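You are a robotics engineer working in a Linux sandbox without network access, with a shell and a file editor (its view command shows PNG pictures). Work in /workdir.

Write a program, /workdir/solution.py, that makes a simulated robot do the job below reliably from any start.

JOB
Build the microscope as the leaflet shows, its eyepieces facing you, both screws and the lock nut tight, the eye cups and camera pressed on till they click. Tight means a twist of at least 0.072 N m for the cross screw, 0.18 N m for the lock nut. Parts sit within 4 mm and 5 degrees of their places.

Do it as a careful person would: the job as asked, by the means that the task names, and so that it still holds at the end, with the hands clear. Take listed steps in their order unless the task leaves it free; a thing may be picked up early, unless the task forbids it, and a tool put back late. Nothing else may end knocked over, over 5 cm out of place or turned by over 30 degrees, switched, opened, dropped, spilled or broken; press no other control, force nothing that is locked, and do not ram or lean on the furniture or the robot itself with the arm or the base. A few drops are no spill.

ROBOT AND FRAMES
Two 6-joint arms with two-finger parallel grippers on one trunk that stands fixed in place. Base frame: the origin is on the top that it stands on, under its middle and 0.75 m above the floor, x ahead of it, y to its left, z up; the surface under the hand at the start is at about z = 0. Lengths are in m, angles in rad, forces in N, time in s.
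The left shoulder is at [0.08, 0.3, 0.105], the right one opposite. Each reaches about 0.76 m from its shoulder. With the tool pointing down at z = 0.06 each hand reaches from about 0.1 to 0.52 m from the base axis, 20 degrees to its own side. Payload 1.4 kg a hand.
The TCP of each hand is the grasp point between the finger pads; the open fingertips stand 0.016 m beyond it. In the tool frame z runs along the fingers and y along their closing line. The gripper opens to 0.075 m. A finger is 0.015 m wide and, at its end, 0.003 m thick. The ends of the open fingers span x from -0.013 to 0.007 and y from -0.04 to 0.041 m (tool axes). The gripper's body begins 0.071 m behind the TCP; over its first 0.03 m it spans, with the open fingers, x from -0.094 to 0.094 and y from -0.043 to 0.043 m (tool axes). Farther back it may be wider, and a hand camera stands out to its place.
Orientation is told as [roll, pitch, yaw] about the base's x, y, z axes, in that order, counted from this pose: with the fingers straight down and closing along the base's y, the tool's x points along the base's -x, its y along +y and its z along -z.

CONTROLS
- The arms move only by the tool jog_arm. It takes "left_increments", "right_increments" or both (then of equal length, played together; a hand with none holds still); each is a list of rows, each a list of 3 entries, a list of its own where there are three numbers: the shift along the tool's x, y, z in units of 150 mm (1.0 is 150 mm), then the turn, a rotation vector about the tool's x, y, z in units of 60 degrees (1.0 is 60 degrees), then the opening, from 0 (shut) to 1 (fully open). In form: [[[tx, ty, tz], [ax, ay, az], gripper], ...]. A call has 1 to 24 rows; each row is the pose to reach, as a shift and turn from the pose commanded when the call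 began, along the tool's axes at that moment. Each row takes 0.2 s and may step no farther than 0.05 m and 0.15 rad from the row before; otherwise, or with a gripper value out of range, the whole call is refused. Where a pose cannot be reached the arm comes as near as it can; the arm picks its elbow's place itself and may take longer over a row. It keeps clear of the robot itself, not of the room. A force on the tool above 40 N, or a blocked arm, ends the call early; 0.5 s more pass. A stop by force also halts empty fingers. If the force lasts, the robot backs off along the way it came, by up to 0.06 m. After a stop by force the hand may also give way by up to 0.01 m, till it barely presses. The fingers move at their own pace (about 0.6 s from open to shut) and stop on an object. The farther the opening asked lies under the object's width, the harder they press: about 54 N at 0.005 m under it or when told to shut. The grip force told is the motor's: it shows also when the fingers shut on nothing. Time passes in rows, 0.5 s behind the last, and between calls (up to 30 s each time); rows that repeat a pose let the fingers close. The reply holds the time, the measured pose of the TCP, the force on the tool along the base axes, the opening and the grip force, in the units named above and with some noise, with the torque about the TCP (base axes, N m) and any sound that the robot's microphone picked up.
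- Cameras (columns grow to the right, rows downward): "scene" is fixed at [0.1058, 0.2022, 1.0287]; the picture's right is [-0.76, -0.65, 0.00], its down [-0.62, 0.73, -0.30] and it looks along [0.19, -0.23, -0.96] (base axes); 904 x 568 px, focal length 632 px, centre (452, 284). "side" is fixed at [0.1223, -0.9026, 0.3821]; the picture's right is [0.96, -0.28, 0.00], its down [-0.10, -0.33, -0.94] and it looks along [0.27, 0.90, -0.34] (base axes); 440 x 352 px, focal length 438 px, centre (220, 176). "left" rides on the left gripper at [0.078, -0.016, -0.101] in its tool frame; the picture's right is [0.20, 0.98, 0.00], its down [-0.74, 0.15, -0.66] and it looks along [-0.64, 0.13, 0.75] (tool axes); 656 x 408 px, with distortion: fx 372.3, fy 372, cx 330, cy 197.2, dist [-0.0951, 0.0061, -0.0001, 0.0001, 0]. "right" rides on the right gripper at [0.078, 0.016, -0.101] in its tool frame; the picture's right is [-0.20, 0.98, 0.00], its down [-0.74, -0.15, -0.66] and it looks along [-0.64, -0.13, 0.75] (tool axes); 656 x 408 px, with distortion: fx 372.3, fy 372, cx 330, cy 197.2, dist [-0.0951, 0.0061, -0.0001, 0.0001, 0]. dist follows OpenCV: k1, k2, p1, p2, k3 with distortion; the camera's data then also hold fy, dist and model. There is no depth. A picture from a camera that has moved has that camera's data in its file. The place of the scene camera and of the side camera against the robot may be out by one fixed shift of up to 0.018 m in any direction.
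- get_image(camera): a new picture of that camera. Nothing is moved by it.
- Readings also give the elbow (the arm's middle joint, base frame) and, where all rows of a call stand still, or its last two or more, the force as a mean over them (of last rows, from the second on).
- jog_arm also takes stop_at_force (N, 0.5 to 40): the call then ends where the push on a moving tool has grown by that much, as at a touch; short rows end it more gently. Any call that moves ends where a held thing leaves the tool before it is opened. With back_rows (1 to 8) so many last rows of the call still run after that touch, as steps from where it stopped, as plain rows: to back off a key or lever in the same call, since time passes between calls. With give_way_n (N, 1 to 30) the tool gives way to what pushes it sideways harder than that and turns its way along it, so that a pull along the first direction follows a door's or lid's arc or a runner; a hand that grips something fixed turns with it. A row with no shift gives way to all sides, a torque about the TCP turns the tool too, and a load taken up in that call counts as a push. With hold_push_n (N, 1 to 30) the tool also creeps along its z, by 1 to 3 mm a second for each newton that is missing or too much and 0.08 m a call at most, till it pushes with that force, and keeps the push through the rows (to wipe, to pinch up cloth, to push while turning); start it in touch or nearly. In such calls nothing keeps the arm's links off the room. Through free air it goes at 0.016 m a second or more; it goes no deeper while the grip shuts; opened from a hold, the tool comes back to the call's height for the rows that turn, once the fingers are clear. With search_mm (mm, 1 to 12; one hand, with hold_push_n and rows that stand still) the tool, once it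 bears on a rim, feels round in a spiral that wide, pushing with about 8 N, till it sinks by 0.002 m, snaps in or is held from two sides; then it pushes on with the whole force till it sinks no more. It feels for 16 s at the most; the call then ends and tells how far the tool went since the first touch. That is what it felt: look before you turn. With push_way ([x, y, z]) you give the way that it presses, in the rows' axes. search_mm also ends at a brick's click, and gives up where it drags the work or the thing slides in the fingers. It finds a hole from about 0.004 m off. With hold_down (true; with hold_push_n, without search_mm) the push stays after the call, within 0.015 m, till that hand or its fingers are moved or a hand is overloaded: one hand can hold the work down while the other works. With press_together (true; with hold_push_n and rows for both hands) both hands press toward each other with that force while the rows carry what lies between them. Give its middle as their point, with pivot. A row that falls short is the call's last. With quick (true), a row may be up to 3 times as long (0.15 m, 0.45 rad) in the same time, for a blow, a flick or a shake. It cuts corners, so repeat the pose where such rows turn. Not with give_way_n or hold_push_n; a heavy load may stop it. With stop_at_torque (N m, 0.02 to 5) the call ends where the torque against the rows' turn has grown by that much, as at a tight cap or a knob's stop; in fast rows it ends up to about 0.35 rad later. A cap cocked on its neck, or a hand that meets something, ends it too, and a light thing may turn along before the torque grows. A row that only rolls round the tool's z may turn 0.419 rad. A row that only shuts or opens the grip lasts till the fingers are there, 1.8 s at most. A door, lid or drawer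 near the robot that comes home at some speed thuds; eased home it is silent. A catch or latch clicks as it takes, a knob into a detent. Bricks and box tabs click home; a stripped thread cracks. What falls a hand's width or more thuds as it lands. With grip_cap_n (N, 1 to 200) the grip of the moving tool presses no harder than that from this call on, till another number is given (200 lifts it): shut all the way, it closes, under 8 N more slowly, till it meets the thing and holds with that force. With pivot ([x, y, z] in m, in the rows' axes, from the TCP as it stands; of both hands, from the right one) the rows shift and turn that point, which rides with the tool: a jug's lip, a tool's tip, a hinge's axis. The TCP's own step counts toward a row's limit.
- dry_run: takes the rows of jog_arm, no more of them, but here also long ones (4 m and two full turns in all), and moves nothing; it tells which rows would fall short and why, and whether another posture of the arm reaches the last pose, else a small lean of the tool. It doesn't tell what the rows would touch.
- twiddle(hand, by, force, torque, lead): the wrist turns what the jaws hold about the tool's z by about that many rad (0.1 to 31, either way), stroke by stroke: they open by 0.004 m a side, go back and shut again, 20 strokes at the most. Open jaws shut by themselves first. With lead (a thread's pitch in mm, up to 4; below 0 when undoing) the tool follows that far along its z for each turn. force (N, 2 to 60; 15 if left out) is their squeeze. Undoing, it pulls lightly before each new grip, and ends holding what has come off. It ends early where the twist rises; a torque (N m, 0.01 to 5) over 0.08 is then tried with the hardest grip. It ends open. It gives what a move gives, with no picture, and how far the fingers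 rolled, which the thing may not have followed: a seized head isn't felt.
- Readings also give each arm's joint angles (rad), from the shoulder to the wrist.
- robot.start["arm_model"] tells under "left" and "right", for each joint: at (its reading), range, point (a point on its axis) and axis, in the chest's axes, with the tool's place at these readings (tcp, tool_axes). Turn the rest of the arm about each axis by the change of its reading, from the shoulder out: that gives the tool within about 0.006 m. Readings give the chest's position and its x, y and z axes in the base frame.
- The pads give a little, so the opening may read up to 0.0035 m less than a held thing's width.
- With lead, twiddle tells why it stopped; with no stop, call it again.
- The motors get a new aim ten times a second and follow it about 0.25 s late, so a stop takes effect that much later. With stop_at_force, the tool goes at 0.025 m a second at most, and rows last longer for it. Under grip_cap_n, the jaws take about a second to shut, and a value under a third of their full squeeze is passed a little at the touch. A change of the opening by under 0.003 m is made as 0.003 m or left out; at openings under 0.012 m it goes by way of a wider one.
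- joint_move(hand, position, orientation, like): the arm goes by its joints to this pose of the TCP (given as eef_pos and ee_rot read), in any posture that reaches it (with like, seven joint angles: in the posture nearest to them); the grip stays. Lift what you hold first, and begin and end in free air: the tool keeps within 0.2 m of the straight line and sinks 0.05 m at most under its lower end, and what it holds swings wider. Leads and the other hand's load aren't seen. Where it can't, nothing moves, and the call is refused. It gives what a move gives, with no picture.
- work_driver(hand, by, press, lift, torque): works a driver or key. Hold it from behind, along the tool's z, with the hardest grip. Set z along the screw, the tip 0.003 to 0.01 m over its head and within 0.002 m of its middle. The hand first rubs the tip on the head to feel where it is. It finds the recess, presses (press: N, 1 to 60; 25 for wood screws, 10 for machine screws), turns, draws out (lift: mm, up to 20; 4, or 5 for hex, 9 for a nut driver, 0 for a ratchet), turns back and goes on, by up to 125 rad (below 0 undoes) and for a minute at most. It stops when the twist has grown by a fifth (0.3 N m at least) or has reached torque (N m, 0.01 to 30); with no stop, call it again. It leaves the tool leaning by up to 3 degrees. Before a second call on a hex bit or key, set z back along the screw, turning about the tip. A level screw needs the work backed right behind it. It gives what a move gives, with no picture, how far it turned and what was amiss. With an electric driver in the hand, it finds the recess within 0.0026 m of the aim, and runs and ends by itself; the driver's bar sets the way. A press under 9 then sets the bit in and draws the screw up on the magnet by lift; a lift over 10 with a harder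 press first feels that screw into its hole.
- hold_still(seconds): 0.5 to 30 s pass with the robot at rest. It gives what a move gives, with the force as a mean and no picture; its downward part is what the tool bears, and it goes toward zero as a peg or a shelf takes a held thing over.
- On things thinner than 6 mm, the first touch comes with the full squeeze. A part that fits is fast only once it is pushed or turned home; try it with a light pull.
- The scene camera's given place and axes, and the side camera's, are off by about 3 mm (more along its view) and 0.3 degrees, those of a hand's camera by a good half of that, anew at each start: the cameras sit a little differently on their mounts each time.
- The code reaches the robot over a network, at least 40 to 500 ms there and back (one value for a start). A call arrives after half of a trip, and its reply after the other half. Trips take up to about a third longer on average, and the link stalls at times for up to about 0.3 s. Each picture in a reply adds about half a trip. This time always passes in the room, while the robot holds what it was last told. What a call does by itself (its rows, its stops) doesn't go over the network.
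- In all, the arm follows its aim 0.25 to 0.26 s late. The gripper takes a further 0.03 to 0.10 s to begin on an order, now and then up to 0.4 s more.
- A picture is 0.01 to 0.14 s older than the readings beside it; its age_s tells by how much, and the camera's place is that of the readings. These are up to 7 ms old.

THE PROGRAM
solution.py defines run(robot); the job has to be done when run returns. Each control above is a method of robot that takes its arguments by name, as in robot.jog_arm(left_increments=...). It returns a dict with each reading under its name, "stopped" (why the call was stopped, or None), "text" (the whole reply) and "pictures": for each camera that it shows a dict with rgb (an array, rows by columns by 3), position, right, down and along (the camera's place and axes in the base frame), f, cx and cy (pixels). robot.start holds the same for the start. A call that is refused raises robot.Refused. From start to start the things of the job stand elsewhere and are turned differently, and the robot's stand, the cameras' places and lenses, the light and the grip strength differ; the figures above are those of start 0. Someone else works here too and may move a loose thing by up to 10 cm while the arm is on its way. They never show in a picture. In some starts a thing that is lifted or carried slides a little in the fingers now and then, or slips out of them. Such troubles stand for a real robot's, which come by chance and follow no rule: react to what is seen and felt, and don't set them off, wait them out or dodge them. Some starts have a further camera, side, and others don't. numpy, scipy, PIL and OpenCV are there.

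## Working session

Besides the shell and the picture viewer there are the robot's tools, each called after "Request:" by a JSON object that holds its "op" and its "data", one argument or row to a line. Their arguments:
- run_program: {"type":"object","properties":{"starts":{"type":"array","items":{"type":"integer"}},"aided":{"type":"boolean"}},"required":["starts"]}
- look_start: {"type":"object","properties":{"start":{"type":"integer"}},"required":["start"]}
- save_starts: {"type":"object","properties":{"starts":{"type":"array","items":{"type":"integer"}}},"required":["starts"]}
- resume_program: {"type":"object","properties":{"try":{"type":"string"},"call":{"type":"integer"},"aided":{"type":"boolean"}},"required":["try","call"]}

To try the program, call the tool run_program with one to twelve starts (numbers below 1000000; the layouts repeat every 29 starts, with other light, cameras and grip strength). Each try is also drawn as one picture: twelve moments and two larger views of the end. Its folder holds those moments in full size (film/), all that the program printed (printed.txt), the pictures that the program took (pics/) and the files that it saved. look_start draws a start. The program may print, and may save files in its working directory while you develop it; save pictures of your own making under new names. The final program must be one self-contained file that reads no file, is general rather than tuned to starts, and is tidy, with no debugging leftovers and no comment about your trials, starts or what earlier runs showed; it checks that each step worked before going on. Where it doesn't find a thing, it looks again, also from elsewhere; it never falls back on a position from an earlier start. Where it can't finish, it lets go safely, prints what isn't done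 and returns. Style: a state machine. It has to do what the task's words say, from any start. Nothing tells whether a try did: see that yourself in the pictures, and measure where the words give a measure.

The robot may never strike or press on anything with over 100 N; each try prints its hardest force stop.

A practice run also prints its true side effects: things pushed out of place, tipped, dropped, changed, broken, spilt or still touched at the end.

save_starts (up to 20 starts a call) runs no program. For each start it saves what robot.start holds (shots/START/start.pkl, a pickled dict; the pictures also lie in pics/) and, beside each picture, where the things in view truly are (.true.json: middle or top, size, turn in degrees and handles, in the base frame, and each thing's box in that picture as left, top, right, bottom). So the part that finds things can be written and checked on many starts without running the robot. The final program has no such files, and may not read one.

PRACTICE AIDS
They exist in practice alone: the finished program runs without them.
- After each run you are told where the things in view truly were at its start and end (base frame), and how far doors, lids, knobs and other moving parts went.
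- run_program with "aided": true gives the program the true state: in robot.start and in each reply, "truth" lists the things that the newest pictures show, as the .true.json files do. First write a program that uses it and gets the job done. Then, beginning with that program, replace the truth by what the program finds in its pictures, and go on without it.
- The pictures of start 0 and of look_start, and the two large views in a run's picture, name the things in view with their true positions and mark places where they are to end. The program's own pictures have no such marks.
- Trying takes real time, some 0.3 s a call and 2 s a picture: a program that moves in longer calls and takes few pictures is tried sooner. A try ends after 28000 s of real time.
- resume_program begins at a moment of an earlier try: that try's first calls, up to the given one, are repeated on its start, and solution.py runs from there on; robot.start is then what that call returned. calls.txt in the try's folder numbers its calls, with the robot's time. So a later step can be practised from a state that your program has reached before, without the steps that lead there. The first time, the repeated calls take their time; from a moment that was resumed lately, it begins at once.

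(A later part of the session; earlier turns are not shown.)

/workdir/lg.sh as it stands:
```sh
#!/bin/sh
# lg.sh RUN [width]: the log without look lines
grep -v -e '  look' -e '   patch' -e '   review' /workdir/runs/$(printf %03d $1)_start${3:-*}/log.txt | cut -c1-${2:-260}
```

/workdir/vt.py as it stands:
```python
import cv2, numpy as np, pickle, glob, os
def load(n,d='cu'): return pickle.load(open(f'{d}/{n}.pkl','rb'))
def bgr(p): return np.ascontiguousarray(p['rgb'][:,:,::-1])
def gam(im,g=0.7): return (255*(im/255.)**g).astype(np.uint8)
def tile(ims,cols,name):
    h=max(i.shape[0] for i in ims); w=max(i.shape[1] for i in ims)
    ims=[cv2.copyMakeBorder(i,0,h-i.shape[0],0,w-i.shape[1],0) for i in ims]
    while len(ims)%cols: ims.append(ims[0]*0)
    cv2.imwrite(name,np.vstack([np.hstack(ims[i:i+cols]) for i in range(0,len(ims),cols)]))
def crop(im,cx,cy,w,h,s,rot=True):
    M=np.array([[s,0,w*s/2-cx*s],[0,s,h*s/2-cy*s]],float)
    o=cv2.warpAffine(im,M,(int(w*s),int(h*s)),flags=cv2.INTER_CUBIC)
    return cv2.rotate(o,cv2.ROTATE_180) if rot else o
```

Request:
{"op": "resume_program", "data": {
  "try": "020_start1",
  "call": 136
}}

```text
start 1: the program ran to its end; ended at 293 s after 28 calls; force stops 1, the hardest at 43 N; side effects: mi base is still touched; mi column is still touched; picture: runs/024_start1/film.png
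truly, at the start (base frame, m): microscope base middle [0.361, -0.376, 0.015], turned -92.0 degrees; stage disc middle [0.166, -0.244, 0.004], turned 85.0 degrees; stage clip middle [0.087, -0.442, 0.009], turned -126.0 degrees; stage clip middle [0.15, -0.45, 0.009], turned 165.0 degrees; upright column middle [0.607, -0.025, 0.089], turned -122.0 degrees; long spacer middle [0.137, -0.125, 0.035], turned 121.0 degrees; ring lamp middle [0.422, -0.201, 0.01], turned 177.0 degrees; short spacer middle [0.478, -0.041, 0.01], turned 79.0 degrees; focus arm middle [0.253, -0.194, 0.025], turned -179.0 degrees; zoom barrel middle [0.471, -0.511, 0.051], turned 90.0 degrees; binocular head middle [0.546, -0.698, 0.031], turned 175.0 degrees; eyepiece middle [0.214, -0.631, 0.022], turned -93.0 degrees; eyepiece middle [0.41, -0.546, 0.022], turned -99.0 degrees; camera tube middle [0.3, -0.55, 0.021], turned 162.0 degrees; cross screw middle [0.517, -0.628, 0.004], turned 10.0 degrees; cross screw middle [0.31, -0.627, 0.004], turned 24.0 degrees
truly, at the end (base frame, m): microscope base middle [0.361, -0.376, 0.015], turned -92.0 degrees; stage disc middle [0.331, -0.375, 0.022], turned 80.0 degrees; stage clip middle [0.35, -0.342, 0.027], turned -119.0 degrees; stage clip middle [0.347, -0.409, 0.027], turned 116.0 degrees; upright column middle [0.421, -0.378, 0.108], turned -92.0 degrees; long spacer middle [0.137, -0.125, 0.035], turned 121.0 degrees; ring lamp middle [0.422, -0.201, 0.01], turned 177.0 degrees; short spacer middle [0.478, -0.041, 0.01], turned 79.0 degrees; focus arm middle [0.253, -0.194, 0.025], turned -179.0 degrees; zoom barrel middle [0.471, -0.511, 0.051], turned 90.0 degrees; binocular head middle [0.546, -0.698, 0.031], turned 175.0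 degrees; eyepiece middle [0.214, -0.631, 0.022], turned -93.0 degrees; eyepiece middle [0.41, -0.546, 0.022], turned -99.0 degrees; camera tube middle [0.3, -0.55, 0.021], turned 162.0 degrees; cross screw middle [0.517, -0.628, 0.004], turned 10.0 degrees; cross screw middle [0.31, -0.627, 0.004], turned 24.0 degrees
```

```bash
cd /workdir; ./lg.sh 24 200
```

```text
136 ===== column
136 fittings 30 c0.6 l51 w20 h-92^ c0.6 l57 w24 h-2 c0.7 l64 w24 h-2
136 pick c0.9 l72 w24 h-32 fit c0.9 l72 w24 h-2
145 grip column 0.0238 [0.5 0.3 0.7|-0.1 -0.0 -0.1]
146 == checkpoint held t=270
160 hover [0.2 0.6 6.1|0.0 -0.1 -0.2] [0.7 0.9 0.7|0.5 0.2 0.5] [-2.6 -0.1 -3.2]
161 probe [-1.2 3.2 -1.0|0.7 -0.1 0.4] [-6.8 0.6 5.7]
162 seen [0.9 3.2 -0.3|0.8 -0.4 0.0] [-6.8 0.6 5.7]
163    ! the right tool went since the first touch: [-0.0006, 0.0001, -0.0025] / stopped in row 2 (right hand): the force on the tool passed its limit at 43 N (the readings are from after the stop); t
164 seen [2.8 10.9 -1.6|6.7 -1.4 -1.0] [-3.1 -1 5.5]
164 Traceback (most recent call last):
  File "/workdir/exp2.py", line 29, in main
    try: body(rob,*(restore(f'/workdir/runs/{resume[0]}/ck/{resume[1]}.pkl') if resume else ()))
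         ~~~~^^^^^^^^^^^^^^^^^^^^^^^^^^^^^^^^^^^^^^^^^^^^^^^^^^^^^^^^^^^^^^^^^^^^^^^^^^^^^^^^^^^
  File "/workdir/exp2.py", line 40, in body
    F=Fitting(H,step,carrier,st); F.hover(); F.enter(); F.slide()
                                             ~~~~~~~^^
  File "/workdir/src/l_fit.py", line 64, in enter
    raise Trouble("the %s does not go in" % step.name)
j_arm.Trouble: the column does not go in
```

```bash
cd /workdir; grep look runs/024_start1/log.txt | cut -c1-120 | tail -5; ls runs/024_start1/o runs/024_start1/film; n=$(ls runs/024_start1/o | sed 's/.z//' | sort -n | tail -3 | head -2); python3 ov.py 24 $n -s 1.06 >/dev/null
```

```text
142   look colum:88/0.73
149   look barre:330/0.78 head:41/0.86 colum:35/0.90
152   look barre:302/0.79 colum:34/0.90 head:9/0.86
162   look barre:307/0.81 colum:34/0.90
164   look barre:298/0.84 colum:34/0.88
runs/024_start1/film:
00_253s.png
01_253s.png
02_267s.png
03_267s.png
04_267s.png
05_267s.png
06_281s.png
07_281s.png
08_281s.png
09_281s.png
10_293s.png
11_293s.png

runs/024_start1/o:
139.z
142.z
149.z
152.z
162.z
164.z
```

View /workdir/v/a.png

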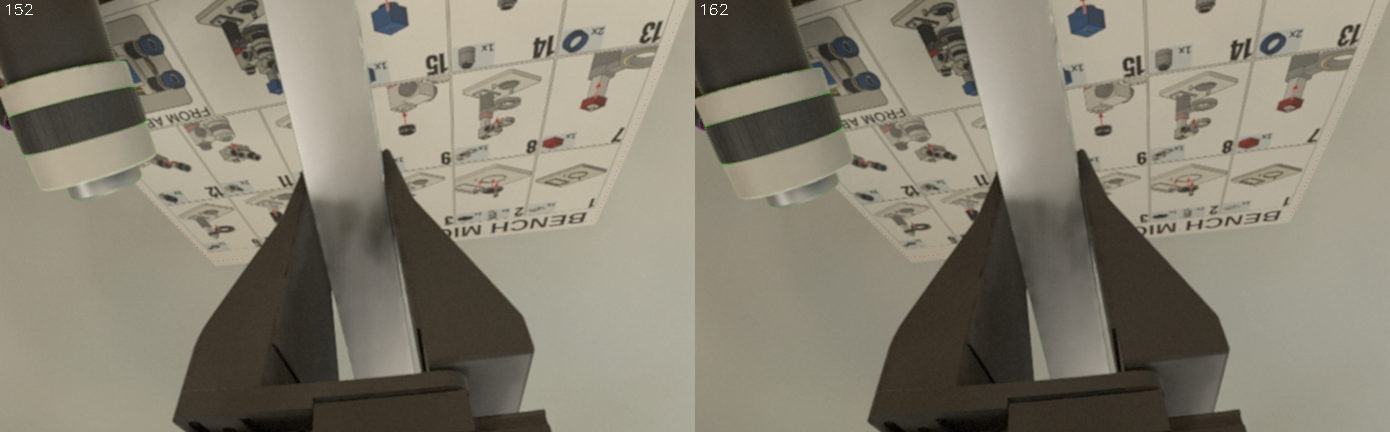

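```bash
cd /workdir; wc -l src/*.py; ls
```

```text
  124 src/a_geom.py
  187 src/b_shape.py
  143 src/c_parts.py
  209 src/d_picture.py
  125 src/e_kin.py
  179 src/f_belief.py
  163 src/g_world.py
  234 src/h_find.py
   89 src/h_space.py
  135 src/i_plan.py
  130 src/j_arm.py
  168 src/k_hands.py
   83 src/l_fit.py
 1969 total
__pycache__
b0.pkl
b1.pkl
ba_14_0.pkl
ba_14_5.pkl
cu
dev.py
devlib.py
dims.json
dv.py
exp1.py
exp2.py
f1.py
f2.py
f3.py
f4.py
f5.py
fitdev.py
lg.sh
ov.py
pdev.py
pics
r16.sh
rs.sh
runs
shots
solution.py
src
start0
t1.py
t10.py
t11.py
t12.py
t13.py
t14.py
t15.py
t16.py
t17.py
t18.py
t19.py
t2.py
t20.py
t21.py
t22.py
t3.py
t4.py
t5.py
t6.py
t7.py
t8.py
t9.py
tab.py
v
views.pkl
vis.py
vt.py
```

```bash
cd /workdir; cat src/a_geom.py src/b_shape.py src/c_parts.py
```

```text
import math

import cv2
import numpy as np

MM = 1e-3
DEG = math.pi / 180


# ---------------------------------------------------------------------------------------------
# Poses are 4 x 4 matrices.

def rotation(v):
    return cv2.Rodrigues(np.array(v, float))[0]


def rotvec(R):
    v = np.array([R[2, 1] - R[1, 2], R[0, 2] - R[2, 0], R[1, 0] - R[0, 1]]) / 2
    sine, cosine = np.linalg.norm(v), (R[0, 0] + R[1, 1] + R[2, 2] - 1) / 2
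    if sine < 1e-4 and cosine < 0:
        return cv2.Rodrigues(np.array(R[:3, :3]))[0].ravel()
    return v * math.atan2(sine, cosine) / sine if sine > 1e-12 else v


def pose(p=(0, 0, 0), R=None):
    T = np.eye(4)
    T[:3, 3] = p
    if R is not None:
        T[:3, :3] = R
    return T


def shift(x, y, z):
    return pose((x, y, z))


def mm(x, y, z):
    return pose((x * MM, y * MM, z * MM))


def rx(a):
    c, s = math.cos(a), math.sin(a)
    return np.array([[1, 0, 0, 0], [0, c, -s, 0], [0, s, c, 0], [0, 0, 0, 1]])


def ry(a):
    c, s = math.cos(a), math.sin(a)
    return np.array([[c, 0, s, 0], [0, 1, 0, 0], [-s, 0, c, 0], [0, 0, 0, 1]])


def rz(a):
    c, s = math.cos(a), math.sin(a)
    return np.array([[c, -s, 0, 0], [s, c, 0, 0], [0, 0, 1, 0], [0, 0, 0, 1]])


def inv(T):
    return pose(-T[:3, :3].T @ T[:3, 3], T[:3, :3].T)


def apply(T, points):
    return np.asarray(points) @ T[:3, :3].T + T[:3, 3]


def moved(T, balls):
    """Rows of x, y, z and radius, carried by a pose."""
    return np.hstack([apply(T, balls[:, :3]), balls[:, 3:]])


def nudge(x):
    """The pose made of a shift x[:3] and a rotation vector x[3:]."""
    return pose(x[:3], rotation(x[3:]))


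def twist(T):
    """The inverse of nudge."""
    return np.r_[T[:3, 3], rotvec(T)]


def adjoint(T):
    """Carries small motions from the frame T into the frame that T is given in."""
    R, (x, y, z) = T[:3, :3], T[:3, 3]
    A = np.zeros((6, 6))
    A[:3, :3] = A[3:, 3:] = R
    A[:3, 3:] = np.array([[0, -z, y], [z, 0, -x], [-y, x, 0]]) @ R
    return A


def between(A, B, share):
    return A @ nudge(twist(inv(A) @ B) * share)


def unit(v):
    return v / np.maximum(np.linalg.norm(v, axis=-1, keepdims=True), 1e-12)


def norm(v):
    return float(np.linalg.norm(v))


def wrap(a, period=2 * math.pi):
    return (a + period / 2) % period - period / 2


def yaw_of(T):
    return math.atan2(T[1, 0] - T[0, 1], T[0, 0] + T[1, 1])


def angle_between(a, b):
    return math.atan2(norm(np.cross(a, b)), float(np.dot(a, b)))


def turn_onto(a, b):
    """The least rotation that takes the direction a to the direction b."""
    return pose(R=rotation(unit(np.cross(a, b)) * angle_between(a, b)))


def about(point, T):
    """The rotation T carried out about a point."""
    return pose(point) @ T @ pose(-np.asarray(point))


def spread(metres, degrees):
    """A covariance of shifts and turns, from one or three deviations for each."""
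    return np.diag(np.r_[np.broadcast_to(metres, 3), np.broadcast_to(degrees, 3) * DEG] ** 2)
from a_geom import *
# ---------------------------------------------------------------------------------------------
# Shapes are made of boxes and tubes.

WOOD, WHITE, BLACK, GREY, STEEL, RED, BLUE, YELLOW, LENS, PAPER, PINE = range(11)
ALBEDO = np.array([(160, 120, 75), (195, 195, 180), (48, 46, 45), (85, 87, 88), (140, 135, 125),
                   (160, 40, 30), (30, 70, 140), (210, 175, 50), (30, 55, 80), (185, 180, 165),
                   (175, 140, 80)], float)
CORNERS = np.array([(x, y, z) for x in (-1, 1) for y in (-1, 1) for z in (-1, 1)])
WALL_SHADE = np.array([0.74, 0.68, 0.62])


class Solid:
    """A box or a tube along z, perhaps with a hole through it. Sizes are given in millimetres."""

    def __init__(self, colour, z, box=None, d=None, hole=None, bore=None, at=(0, 0), frame=None,
                 bevel=0.0, corner=0.0, weight=1.0, ends=(1, -1)):
        self.colour, self.bevel, self.weight, self.ends = colour, bevel * MM, weight, ends
        self.T = (np.eye(4) if frame is None else frame) @ mm(at[0], at[1], (z[0] + z[1]) / 2)
        self.back = inv(self.T)
        self.height = (z[1] - z[0]) * MM / 2
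        self.round = box is None
        self.outer = np.array((d, d) if self.round else box) * MM / 2
        hole = (bore, bore) if bore else hole
        self.inner = None if hole is None else np.array(hole) * MM / 2
        self.corner = self.outer[0] if self.round else corner * MM
        self.counts = {}
        rim = self.outer * (np.c_[np.cos(np.arange(16) * math.pi / 8), np.sin(np.arange(16) * math.pi / 8)] if self.round else CORNERS[::2, :2])
        self.corners = apply(self.T, [(*p, z) for p in rim for z in (-self.height, self.height)])

    def count(self, key, value):
        return self.counts.setdefault(key, int(round(value)))

    def span(self, o, d, half):
        """Where rays enter and leave the endless prism with these half sizes."""
        if self.round:
            a, b = np.maximum(d[:, 0] ** 2 + d[:, 1] ** 2, 1e-12), d[:, :2] @ o[:2]
            square = b * b - a * (o[:2] @ o[:2] - half[0] ** 2)
            root, met = np.sqrt(np.abs(square)), square > 0
            near, far = (-b - root) / a, (-b + root) / a
        else:
            t0, t1 = (-half - o[:2]) / d[:, :2], (half - o[:2]) / d[:, :2]
            near, far = np.minimum(t0, t1), np.maximum(t0, t1)
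            near, far = np.maximum(near[:, 0], near[:, 1]), np.minimum(far[:, 0], far[:, 1])
            met = near < far
        return np.where(met, near, np.inf), np.where(met, far, -np.inf)

    def hit(self, eye, rays):
        """The depth at which rays meet the solid, and the face: 0 an end, 1 or 2 a wall, 5 or 6 inside."""
        o, d = apply(self.back, eye), rays @ self.T[:3, :3] + 1e-12
        enter, leave = self.span(o, d, self.outer)
        z0, z1 = (-self.height - o[2]) / d[:, 2], (self.height - o[2]) / d[:, 2]
        cap = np.minimum(z0, z1)
        t, far = np.maximum(enter, cap), np.minimum(leave, np.maximum(z0, z1))
        face, half = (enter > cap).astype(int), self.outer
        if self.inner is not None:
            enter, leave = self.span(o, d, self.inner)
            inside = (t > enter) & (t < leave)
            t, face = np.where(inside, leave, t), np.where(inside, 5, face)
            half = np.where(inside[:, None], self.inner, self.outer)
        t = np.where((t < far) & (t > 0), t, np.inf)
        if not self.round:
            p = np.abs(o[:2] + d[:, :2] * np.minimum(t, 9)[:, None])
            if self.corner > 2 * MM:
                over = np.maximum(p - self.outer + self.corner, 0)
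                t = np.where((face == 0) & (np.hypot(over[:, 0], over[:, 1]) > self.corner), np.inf, t)
            p = p / half
            face = face + ((face > 0) & (p[:, 1] > p[:, 0]))
        return t, face

    def distance(self, points):
        """The distance from points to the solid; below 0 inside."""
        p = np.abs(apply(self.back, points))
        z = p[:, 2] - self.height
        if self.round:
            r = np.hypot(p[:, 0], p[:, 1])
            side = r - self.corner if self.inner is None else np.maximum(r - self.corner, self.inner[0] - r)
        else:
            x, y = (p[:, :2] - self.outer + self.corner).T
            side = np.hypot(np.maximum(x, 0), np.maximum(y, 0)) + np.minimum(np.maximum(x, y), 0) - self.corner
        return np.hypot(np.maximum(side, 0), np.maximum(z, 0)) + np.minimum(np.maximum(side, z), 0)

    def skin(self, step):
        """Points over the outer walls and the ends."""
        P = self.rim(self.outer, self.corner, step, "skin")[0]
        zs = np.linspace(-self.height, self.height, int(2 * self.height / step) + 2)
        return apply(self.T, [(*p, z) for p in P for z in zs] + [(0, 0, zs[0]), (0, 0, zs[-1])])

    def rim(self, half, corner, step, key):
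        """Points and outward normals round a rounded rectangle."""
        points, normals, core = [], [], half - corner
        for k, n in enumerate(np.array([(1.0, 0), (0, 1), (-1, 0), (0, -1)])):
            t = np.array([-n[1], n[0]])
            length = abs(core @ t)
            m = self.count((key, k % 2), 2 * length / step)
            points += [n * abs(half @ n) + t * length * ((2 * i + 1) / m - 1) for i in range(m)]
            normals += [n] * m
            m = self.count(key, max(1.57 * corner / step, 3) if self.round or corner > 2 * MM else 0)
            for a in (k + (np.arange(m) + 0.5) / max(m, 1)) * math.pi / 2:
                normals.append(np.array([math.cos(a), math.sin(a)]))
                points.append(core * np.sign(n + t) + normals[-1] * corner)
        return np.array(points), np.array(normals)

    def edges(self, step):
        """Rows of a point, the normals of its two faces and the bevel, along the sharp edges."""
        rims = [(self.outer, self.corner, 1)]
        if self.inner is not None:
            rims.append((self.inner, self.inner[0] if self.round else 0.0, -1))
        rows = []
        for half, corner, sign in rims:
            P, N = self.rim(half, corner, step, sign)
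            one = np.ones((len(P), 1))
            for up in self.ends:
                rows.append(np.hstack([P, up * self.height * one, sign * N, 0 * one, 0 * N, up * one,
                                       self.bevel * (sign > 0) * one]))
        if not self.round:
            m = self.count("z", max(2 * self.height / step, 1))
            rows.append([[sx * self.outer[0], sy * self.outer[1], self.height * ((2 * i + 1) / m - 1),
                          sx, 0, 0, 0, sy, 0, max(self.corner, self.bevel)]
                         for sx in (1, -1) for sy in (1, -1) for i in range(m)])
        rows, R = np.vstack(rows), self.T[:3, :3]
        return np.hstack([apply(self.T, rows[:, :3]), rows[:, 3:6] @ R.T, rows[:, 6:9] @ R.T, rows[:, 9:]])

    def limbs(self, eye, step):
        """Points and tangents of the two lines along which a tube's wall turns away from the eye."""
        o, r, length = apply(self.back, eye), self.corner, max(self.height - self.bevel, 0)
        m = self.count("z", 2 * length / step)
        spread = math.acos(r / max(math.hypot(o[0], o[1]), 1.001 * r))
        a = np.repeat(math.atan2(o[1], o[0]) + np.array([spread, -spread]), m)
        z = np.tile(length * ((2 * np.arange(m) + 1) / max(m, 1) - 1), 2)
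        return apply(self.T, np.c_[r * np.cos(a), r * np.sin(a), z]), np.tile(self.T[:3, 2], (2 * m, 1))


class Shape:
    """A rigid body made of solids, with samples every step millimetres along their edges."""

    def __init__(self, solids, step=1.5):
        self.solids, self.step = solids, step * MM
        rows = [solid.edges(self.step) for solid in solids]
        self.owner = np.repeat(np.arange(len(solids)), [len(r) for r in rows])
        self.rows = np.vstack(rows)
        corners = np.vstack([solid.corners for solid in solids])
        self.low, self.high = corners.min(0), corners.max(0)
        self.centre = (self.low + self.high) / 2
        self.radius = np.linalg.norm(corners - self.centre, axis=1).max()

    def distance(self, points):
        return np.min([solid.distance(points) for solid in self.solids], 0)

    def outline(self, eye):
        """Edge points, tangents, owning solids and weights as seen from eye."""
        P, n1, n2, bevel = self.rows[:, :3], self.rows[:, 3:6], self.rows[:, 6:9], self.rows[:, 9:]
        view, tangent = unit(eye - P), np.cross(n1, n2)
        front1, front2 = (n1 * view).sum(1) > 0, (n2 * view).sum(1) > 0
        crease = front1 & front2
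        out = unit(np.cross(tangent, view))
        out *= np.sign((out * (n1 + n2)).sum(1))[:, None]
        out[crease] = unit(n1 + n2)[crease]
        weight = (front1 | front2) * np.where(crease, np.where(bevel[:, 0] > 2.5 * MM, 0.0, 0.7), 1.0)
        pieces = [(P + bevel * (out - n1 - n2), tangent, self.owner, weight)]
        for i, solid in enumerate(self.solids):
            if solid.round:
                P, tangent = solid.limbs(eye, self.step)
                pieces.append((P, tangent, np.full(len(P), i), np.ones(len(P))))
        P, tangent, owner, weight = (np.concatenate(x) for x in zip(*pieces))
        return P, tangent, owner, weight * np.array([solid.weight for solid in self.solids])[owner]


def cast(bodies, rays):
    """What camera rays meet first of the (shape, pose in the camera) pairs.

    Gives the depth, and rows of body, solid, face and colour."""
    depth, what = np.full(len(rays), np.inf), np.tile([-1, -1, 0, WOOD], (len(rays), 1))
    length = np.linalg.norm(rays, axis=1)
    for k, (shape, T) in enumerate(bodies):
        c = apply(T, shape.centre)
        near = np.flatnonzero(c @ c - (rays @ c / length) ** 2 < (shape.radius + MM) ** 2)
        if len(near) == 0:
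            continue
        eye, local = inv(T)[:3, 3], rays[near] @ T[:3, :3]
        for i, solid in enumerate(shape.solids):
            t, face = solid.hit(eye, local)
            front = t < depth[near] - 1e-5
            j = near[front]
            depth[j], what[j] = t[front], (k, i, 0, solid.colour)
            what[j, 2] = face[front]
    return depth, what
from b_shape import *
# ---------------------------------------------------------------------------------------------
# The kit. Each part stands on its z = 0; its front is toward -y.

UP = np.array([0.0, 0, 1])
DOWN = np.diag([-1.0, 1, -1, 1])
LEANS = (0, 10, 20, 27, 33, 39, 45, 51, 57, 64, 72)


class Grip:
    """The tool's pose in a part's frame, and the width between the pads."""

    def __init__(self, T, width, cost, lean):
        self.T, self.width, self.cost, self.lean = T, width, cost, lean


def pinch(point, headings, width, cost=0.0, spots=((-1, 6),)):
    """Grips that close on a point of a part. A heading is the way the fingers lean; they close across it.

    A spot is the place (x, z) on the pads, in the tool frame, that meets the point."""
    return [Grip(mm(*point) @ rz(heading * DEG) @ ry(-lean * DEG) @ DOWN @ rz(flip) @ mm(-x, 0, -z), width * MM,
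                 cost + 0.01 * z, lean)
            for heading in headings for lean in LEANS for flip in (0, math.pi) for x, z in spots]


class Kind:
    """A kind of thing: its shape, how many turns leave it alike (0: all), its mass and its grips."""

    def __init__(self, name, solids, folds, mass=0.0, grips=(), step=1.5, squeeze=200, rests=(np.eye(4),)):
        self.name, self.shape, self.folds, self.mass = name, Shape(solids, step), folds, mass
        self.grips, self.squeeze, self.rests, self.colour = list(grips), squeeze, rests, solids[0].colour
        self.colours = [2 * solid.colour + side for solid in solids[:2] for side in (0, 1)]
        self.turns = [rz(2 * math.pi * k / (folds or 24)) for k in range(folds or 24)]
        self.skin = np.vstack([solid.skin(6 * self.shape.step) for solid in solids])
        self.sizes = np.array([0.12 if self.colour in (STEEL, PINE) else 0.55, 2.0]) * self.shape.radius


def dots(z, d, x, y=0):
    """A pair of dark holes in a face."""
    return [Solid(BLACK, (z - 1, z + 0.05), d=d, at=(s * x, y), weight=3, ends=(1,)) for s in (1, -1)]


def sleeve(colour, height):
    return Solid(colour, (0, height), box=(36, 32), hole=(24.5, 20.5), bevel=0.6)


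SIDES, ENDS, ROUND = (90, -90), (0, 180), range(0, 360, 30)
TIPS = ((0, 12), (4, 12.5), (-3, 12.5))
OCULAR = mm(0, -50, 52) @ rx(45 * DEG)

BASE = Kind("base", [
    Solid(WHITE, (2.7, 18), box=(160, 200), corner=10.5, bevel=1.1),
    Solid(WHITE, (18, 21), d=69.5, bore=60.4, at=(0, -30), weight=0.5),
    Solid(WHITE, (18, 21), box=(91, 47), hole=(84.4, 40.3), at=(0, 60), weight=0.5), *dots(18, 4.2, 32, 60),
    *(Solid(GREY, (18, 28.8), d=5, at=(x, -6), bevel=1) for x in (46, -46))], 1, 1.0, step=2.5)
DISC = Kind("stage disc", [Solid(BLACK, (0, 7), d=60, bevel=0.5), Solid(BLACK, (2, 3), d=60.1, ends=(1,))], 0, 0.03,
            pinch((0, 0, 5.5), [0], 60, spots=((0, 13.7), (4, 14), (-3, 14))))
CLIP = Kind("stage clip", [
    Solid(STEEL, (0, 17), d=12, bevel=0.4), Solid(BLACK, (16, 17.05), d=4.8, weight=2, ends=(1,)),
    Solid(STEEL, (7.4, 8.2), box=(29, 8.1), at=(19.5, 0), ends=(1,))], 1, 0.01,
    pinch((0, 0, 11), ENDS, 12, spots=((0, 9),)) + pinch((0, 0, 14), ROUND, 12, 0.3, TIPS[:1]), step=1)
COLUMN = Kind("column", [
    Solid(STEEL, (0, 6), box=(84, 40), bevel=0.3, ends=(1,)), Solid(STEEL, (6, 165.5), box=(24, 20), bevel=0.4),
    Solid(STEEL, (165.5, 177.5), d=7.5), *dots(6, 5.2, 32)], 2, 0.4,
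    [g for z, cost in ((150, 1.2), (115, 0.9), (80, 0.2), (50, 0))
     for g in pinch((0, 0, z), [0], 20, cost) + pinch((0, 0, z), [90], 24, cost)], step=2)
SCREW = Kind("screw", [Solid(STEEL, (0, 14.3), d=5, bevel=0.6), Solid(STEEL, (14.3, 18), d=8.2, bevel=0.8)], 0, 0.004,
             pinch((0, 0, 16), [0], 8.2, spots=((0, 13.5), (4, 13.5), (-3, 13.5))),
             step=0.8, rests=[mm(0, 0, 2.5) @ ry(83.5 * DEG)])
LONG = Kind("long spacer", [sleeve(BLACK, 70)], 2, 0.06,
            [g for z in (58, 45) for g in pinch((0, 0, z), [0], 32) + pinch((0, 0, z), [90], 36)])
LAMP = Kind("ring lamp", [
    sleeve(GREY, 20), Solid(GREY, (0, 13.5), box=(22, 32), at=(0, -31.5), bevel=0.5),
    Solid(GREY, (0, 16), d=90, bore=56, at=(0, -90), bevel=0.5),
    Solid(YELLOW, (15, 16.1), d=78, bore=68, at=(0, -90), weight=0.6)], 1, 0.15,
    pinch((0, -31, 8), SIDES, 22, spots=((-1, 10), (-3, 10))) + pinch((0, -6, 11), SIDES, 36, 0.3), step=2)
SHORT = Kind("short spacer", [sleeve(RED, 20)], 2, 0.02,
             pinch((0, 0, 13), [0], 32, spots=((-1, 9),)) + pinch((0, 0, 13), [90], 36, spots=((-1, 9),)))
FOCUS = Kind("focus arm", [
    sleeve(WHITE, 50), Solid(WHITE, (0, 46), box=(38, 39), at=(0, -36.7), bevel=3),
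    Solid(WHITE, (0, 15.8), d=64, bore=51, at=(0, -90), bevel=0.5),
    *(Solid(BLACK, (18.8, 33), d=32.4, frame=mm(0, -36.8, 24.3) @ ry(a * DEG), bevel=1) for a in SIDES)], 1, 0.25,
    pinch((0, -37, 27), SIDES, 66, spots=((-1, 4),)) + pinch((0, -2, 38), SIDES, 36, 0.2))
NUT = Kind("lock nut", [Solid(BLACK, (0, 16), d=32.3, bevel=1)], 0, 0.02, pinch((0, 0, 9), [0], 32, spots=((0, 11),)))
BARREL = Kind("zoom barrel", [
    Solid(BLACK, (0, 43.7), d=49.3, bevel=1), Solid(WHITE, (43.7, 56), d=58.3, bevel=0.5),
    Solid(BLACK, (56, 74.2), d=58.6, bevel=0.3), Solid(WHITE, (74.2, 91.5), d=58.3, bevel=2),
    Solid(STEEL, (91.5, 101.8), d=35.8, bevel=1), Solid(LENS, (101, 101.9), d=23.7, ends=(1,))], 0, 0.3,
    pinch((0, 0, 78), [0], 58))
HEAD = Kind("binocular head", [
    Solid(WHITE, (0, 37.8), box=(56.5, 52.5), bevel=2), Solid(STEEL, (37.8, 47.7), d=20, at=(0, 8), bevel=1),
    Solid(WHITE, (-48, -28), box=(92, 27), frame=OCULAR, bevel=2),
    *(Solid(BLACK, (-28, 0), d=28.2, bore=23.6, at=(x, 0), frame=OCULAR, bevel=0.3) for x in (31, -31))], 1, 0.25,
    pinch((0, 12, 27), SIDES, 56) + pinch((0, 8, 43.5), ROUND, 20, 0.5, TIPS[:1]))
EYEPIECE = Kind("eyepiece", [
    Solid(STEEL, (0, 20), d=23, bevel=0.6), Solid(BLACK, (20, 44.3), d=27.6, bevel=1.2),
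    Solid(YELLOW, (25.2, 27.8), d=27.9, weight=0.5), Solid(LENS, (43, 44.5), d=18, ends=(1,))], 0, 0.03,
    pinch((0, 0, 34), [0], 27.6))
CUP = Kind("eye cup", [Solid(BLUE, (0, 16), d=34, bore=27.7, bevel=1), Solid(BLUE, (10, 12), d=28.6, bore=19.6)], 0, 0.01,
           pinch((0, 0, 9), [0], 34, spots=((0, 10),)))
TUBE = Kind("camera tube", [Solid(STEEL, (0, 33.7), d=30, bevel=1), Solid(BLACK, (33.7, 41), d=21.6, bevel=1)], 0, 0.04,
            pinch((0, 0, 23), [0], 30))
CAMERA = Kind("camera", [
    Solid(BLUE, (0, 8), d=32), Solid(BLUE, (8, 44.5), box=(40.6, 40.6), bevel=2),
    Solid(BLACK, (43, 44.6), box=(15.8, 5.7), weight=2, ends=(1,))], 2, 0.05, pinch((0, 0, 30), (0, 90), 40))

BLOCK = Kind("wooden block", [Solid(PINE, (0, 11.3), box=(64, 24), bevel=0.4), *dots(11.3, 4.9, 18)], 2)
LEAFLET = Kind("leaflet", [Solid(PAPER, (0, 297), box=(2, 420), frame=ry(30 * DEG)),
                           Solid(PAPER, (0, 1.5), box=(150, 420), at=(80, 0), weight=0)], 1, step=6)
STAND = Shape([Solid(BLACK, (0, 40), d=120), Solid(BLACK, (0, 900), d=50)], 50)
ARM_FOOT = Shape([Solid(BLACK, (0, 22), box=(80, 204)), Solid(BLACK, (0, 150), d=110)], 50)


class Step:
    """A part's place on another one, how deep it goes into or over it, and how far short the hand may let go."""

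    def __init__(self, name, kind, carrier, seat, depth, finish="set", short=0.0):
        self.name, self.kind, self.carrier, self.seat = name, kind, carrier, seat
        self.depth, self.finish, self.short = depth * MM, finish, short * MM


SWING = math.atan2(24, 46)
STEPS = [
    Step("stage disc", DISC, "base", mm(0, -30, 18), 3, short=1.5),
    Step("left clip", CLIP, "base", mm(-46, -6, 18) @ rz(-SWING), 11),
    Step("right clip", CLIP, "base", mm(46, -6, 18) @ rz(math.pi + SWING), 11),
    Step("column", COLUMN, "base", mm(0, 60, 18), 3),
    Step("left screw", SCREW, "base", mm(-32, 60, 9.7), 14.3, "screw", 8.3),
    Step("right screw", SCREW, "base", mm(32, 60, 9.7), 14.3, "screw", 8.3),
    Step("long spacer", LONG, "column", mm(0, 0, 6), 159.5),
    Step("ring lamp", LAMP, "column", mm(0, 0, 76), 89.5),
    Step("short spacer", SHORT, "column", mm(0, 0, 96), 69.5),
    Step("focus arm", FOCUS, "column", mm(0, 0, 116), 49.5),
    Step("lock nut", NUT, "column", mm(0, 0, 166), 11.5, "screw", 11),
    Step("zoom barrel", BARREL, "focus arm", mm(0, -90, -28), 44),
    Step("binocular head", HEAD, "focus arm", mm(0, -90, 63.7), 10),
    Step("left eyepiece", EYEPIECE, "binocular head", OCULAR @ mm(-31, 0, -20), 20),
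    Step("right eyepiece", EYEPIECE, "binocular head", OCULAR @ mm(31, 0, -20), 20),
    Step("left eye cup", CUP, "binocular head", OCULAR @ mm(-31, 0, 16), 8, "click"),
    Step("right eye cup", CUP, "binocular head", OCULAR @ mm(31, 0, 16), 8, "click"),
    Step("camera tube", TUBE, "binocular head", mm(0, 8, 37.8), 10),
    Step("camera", CAMERA, "binocular head", mm(0, 8, 71.5), 7.5, "click"),
]
```

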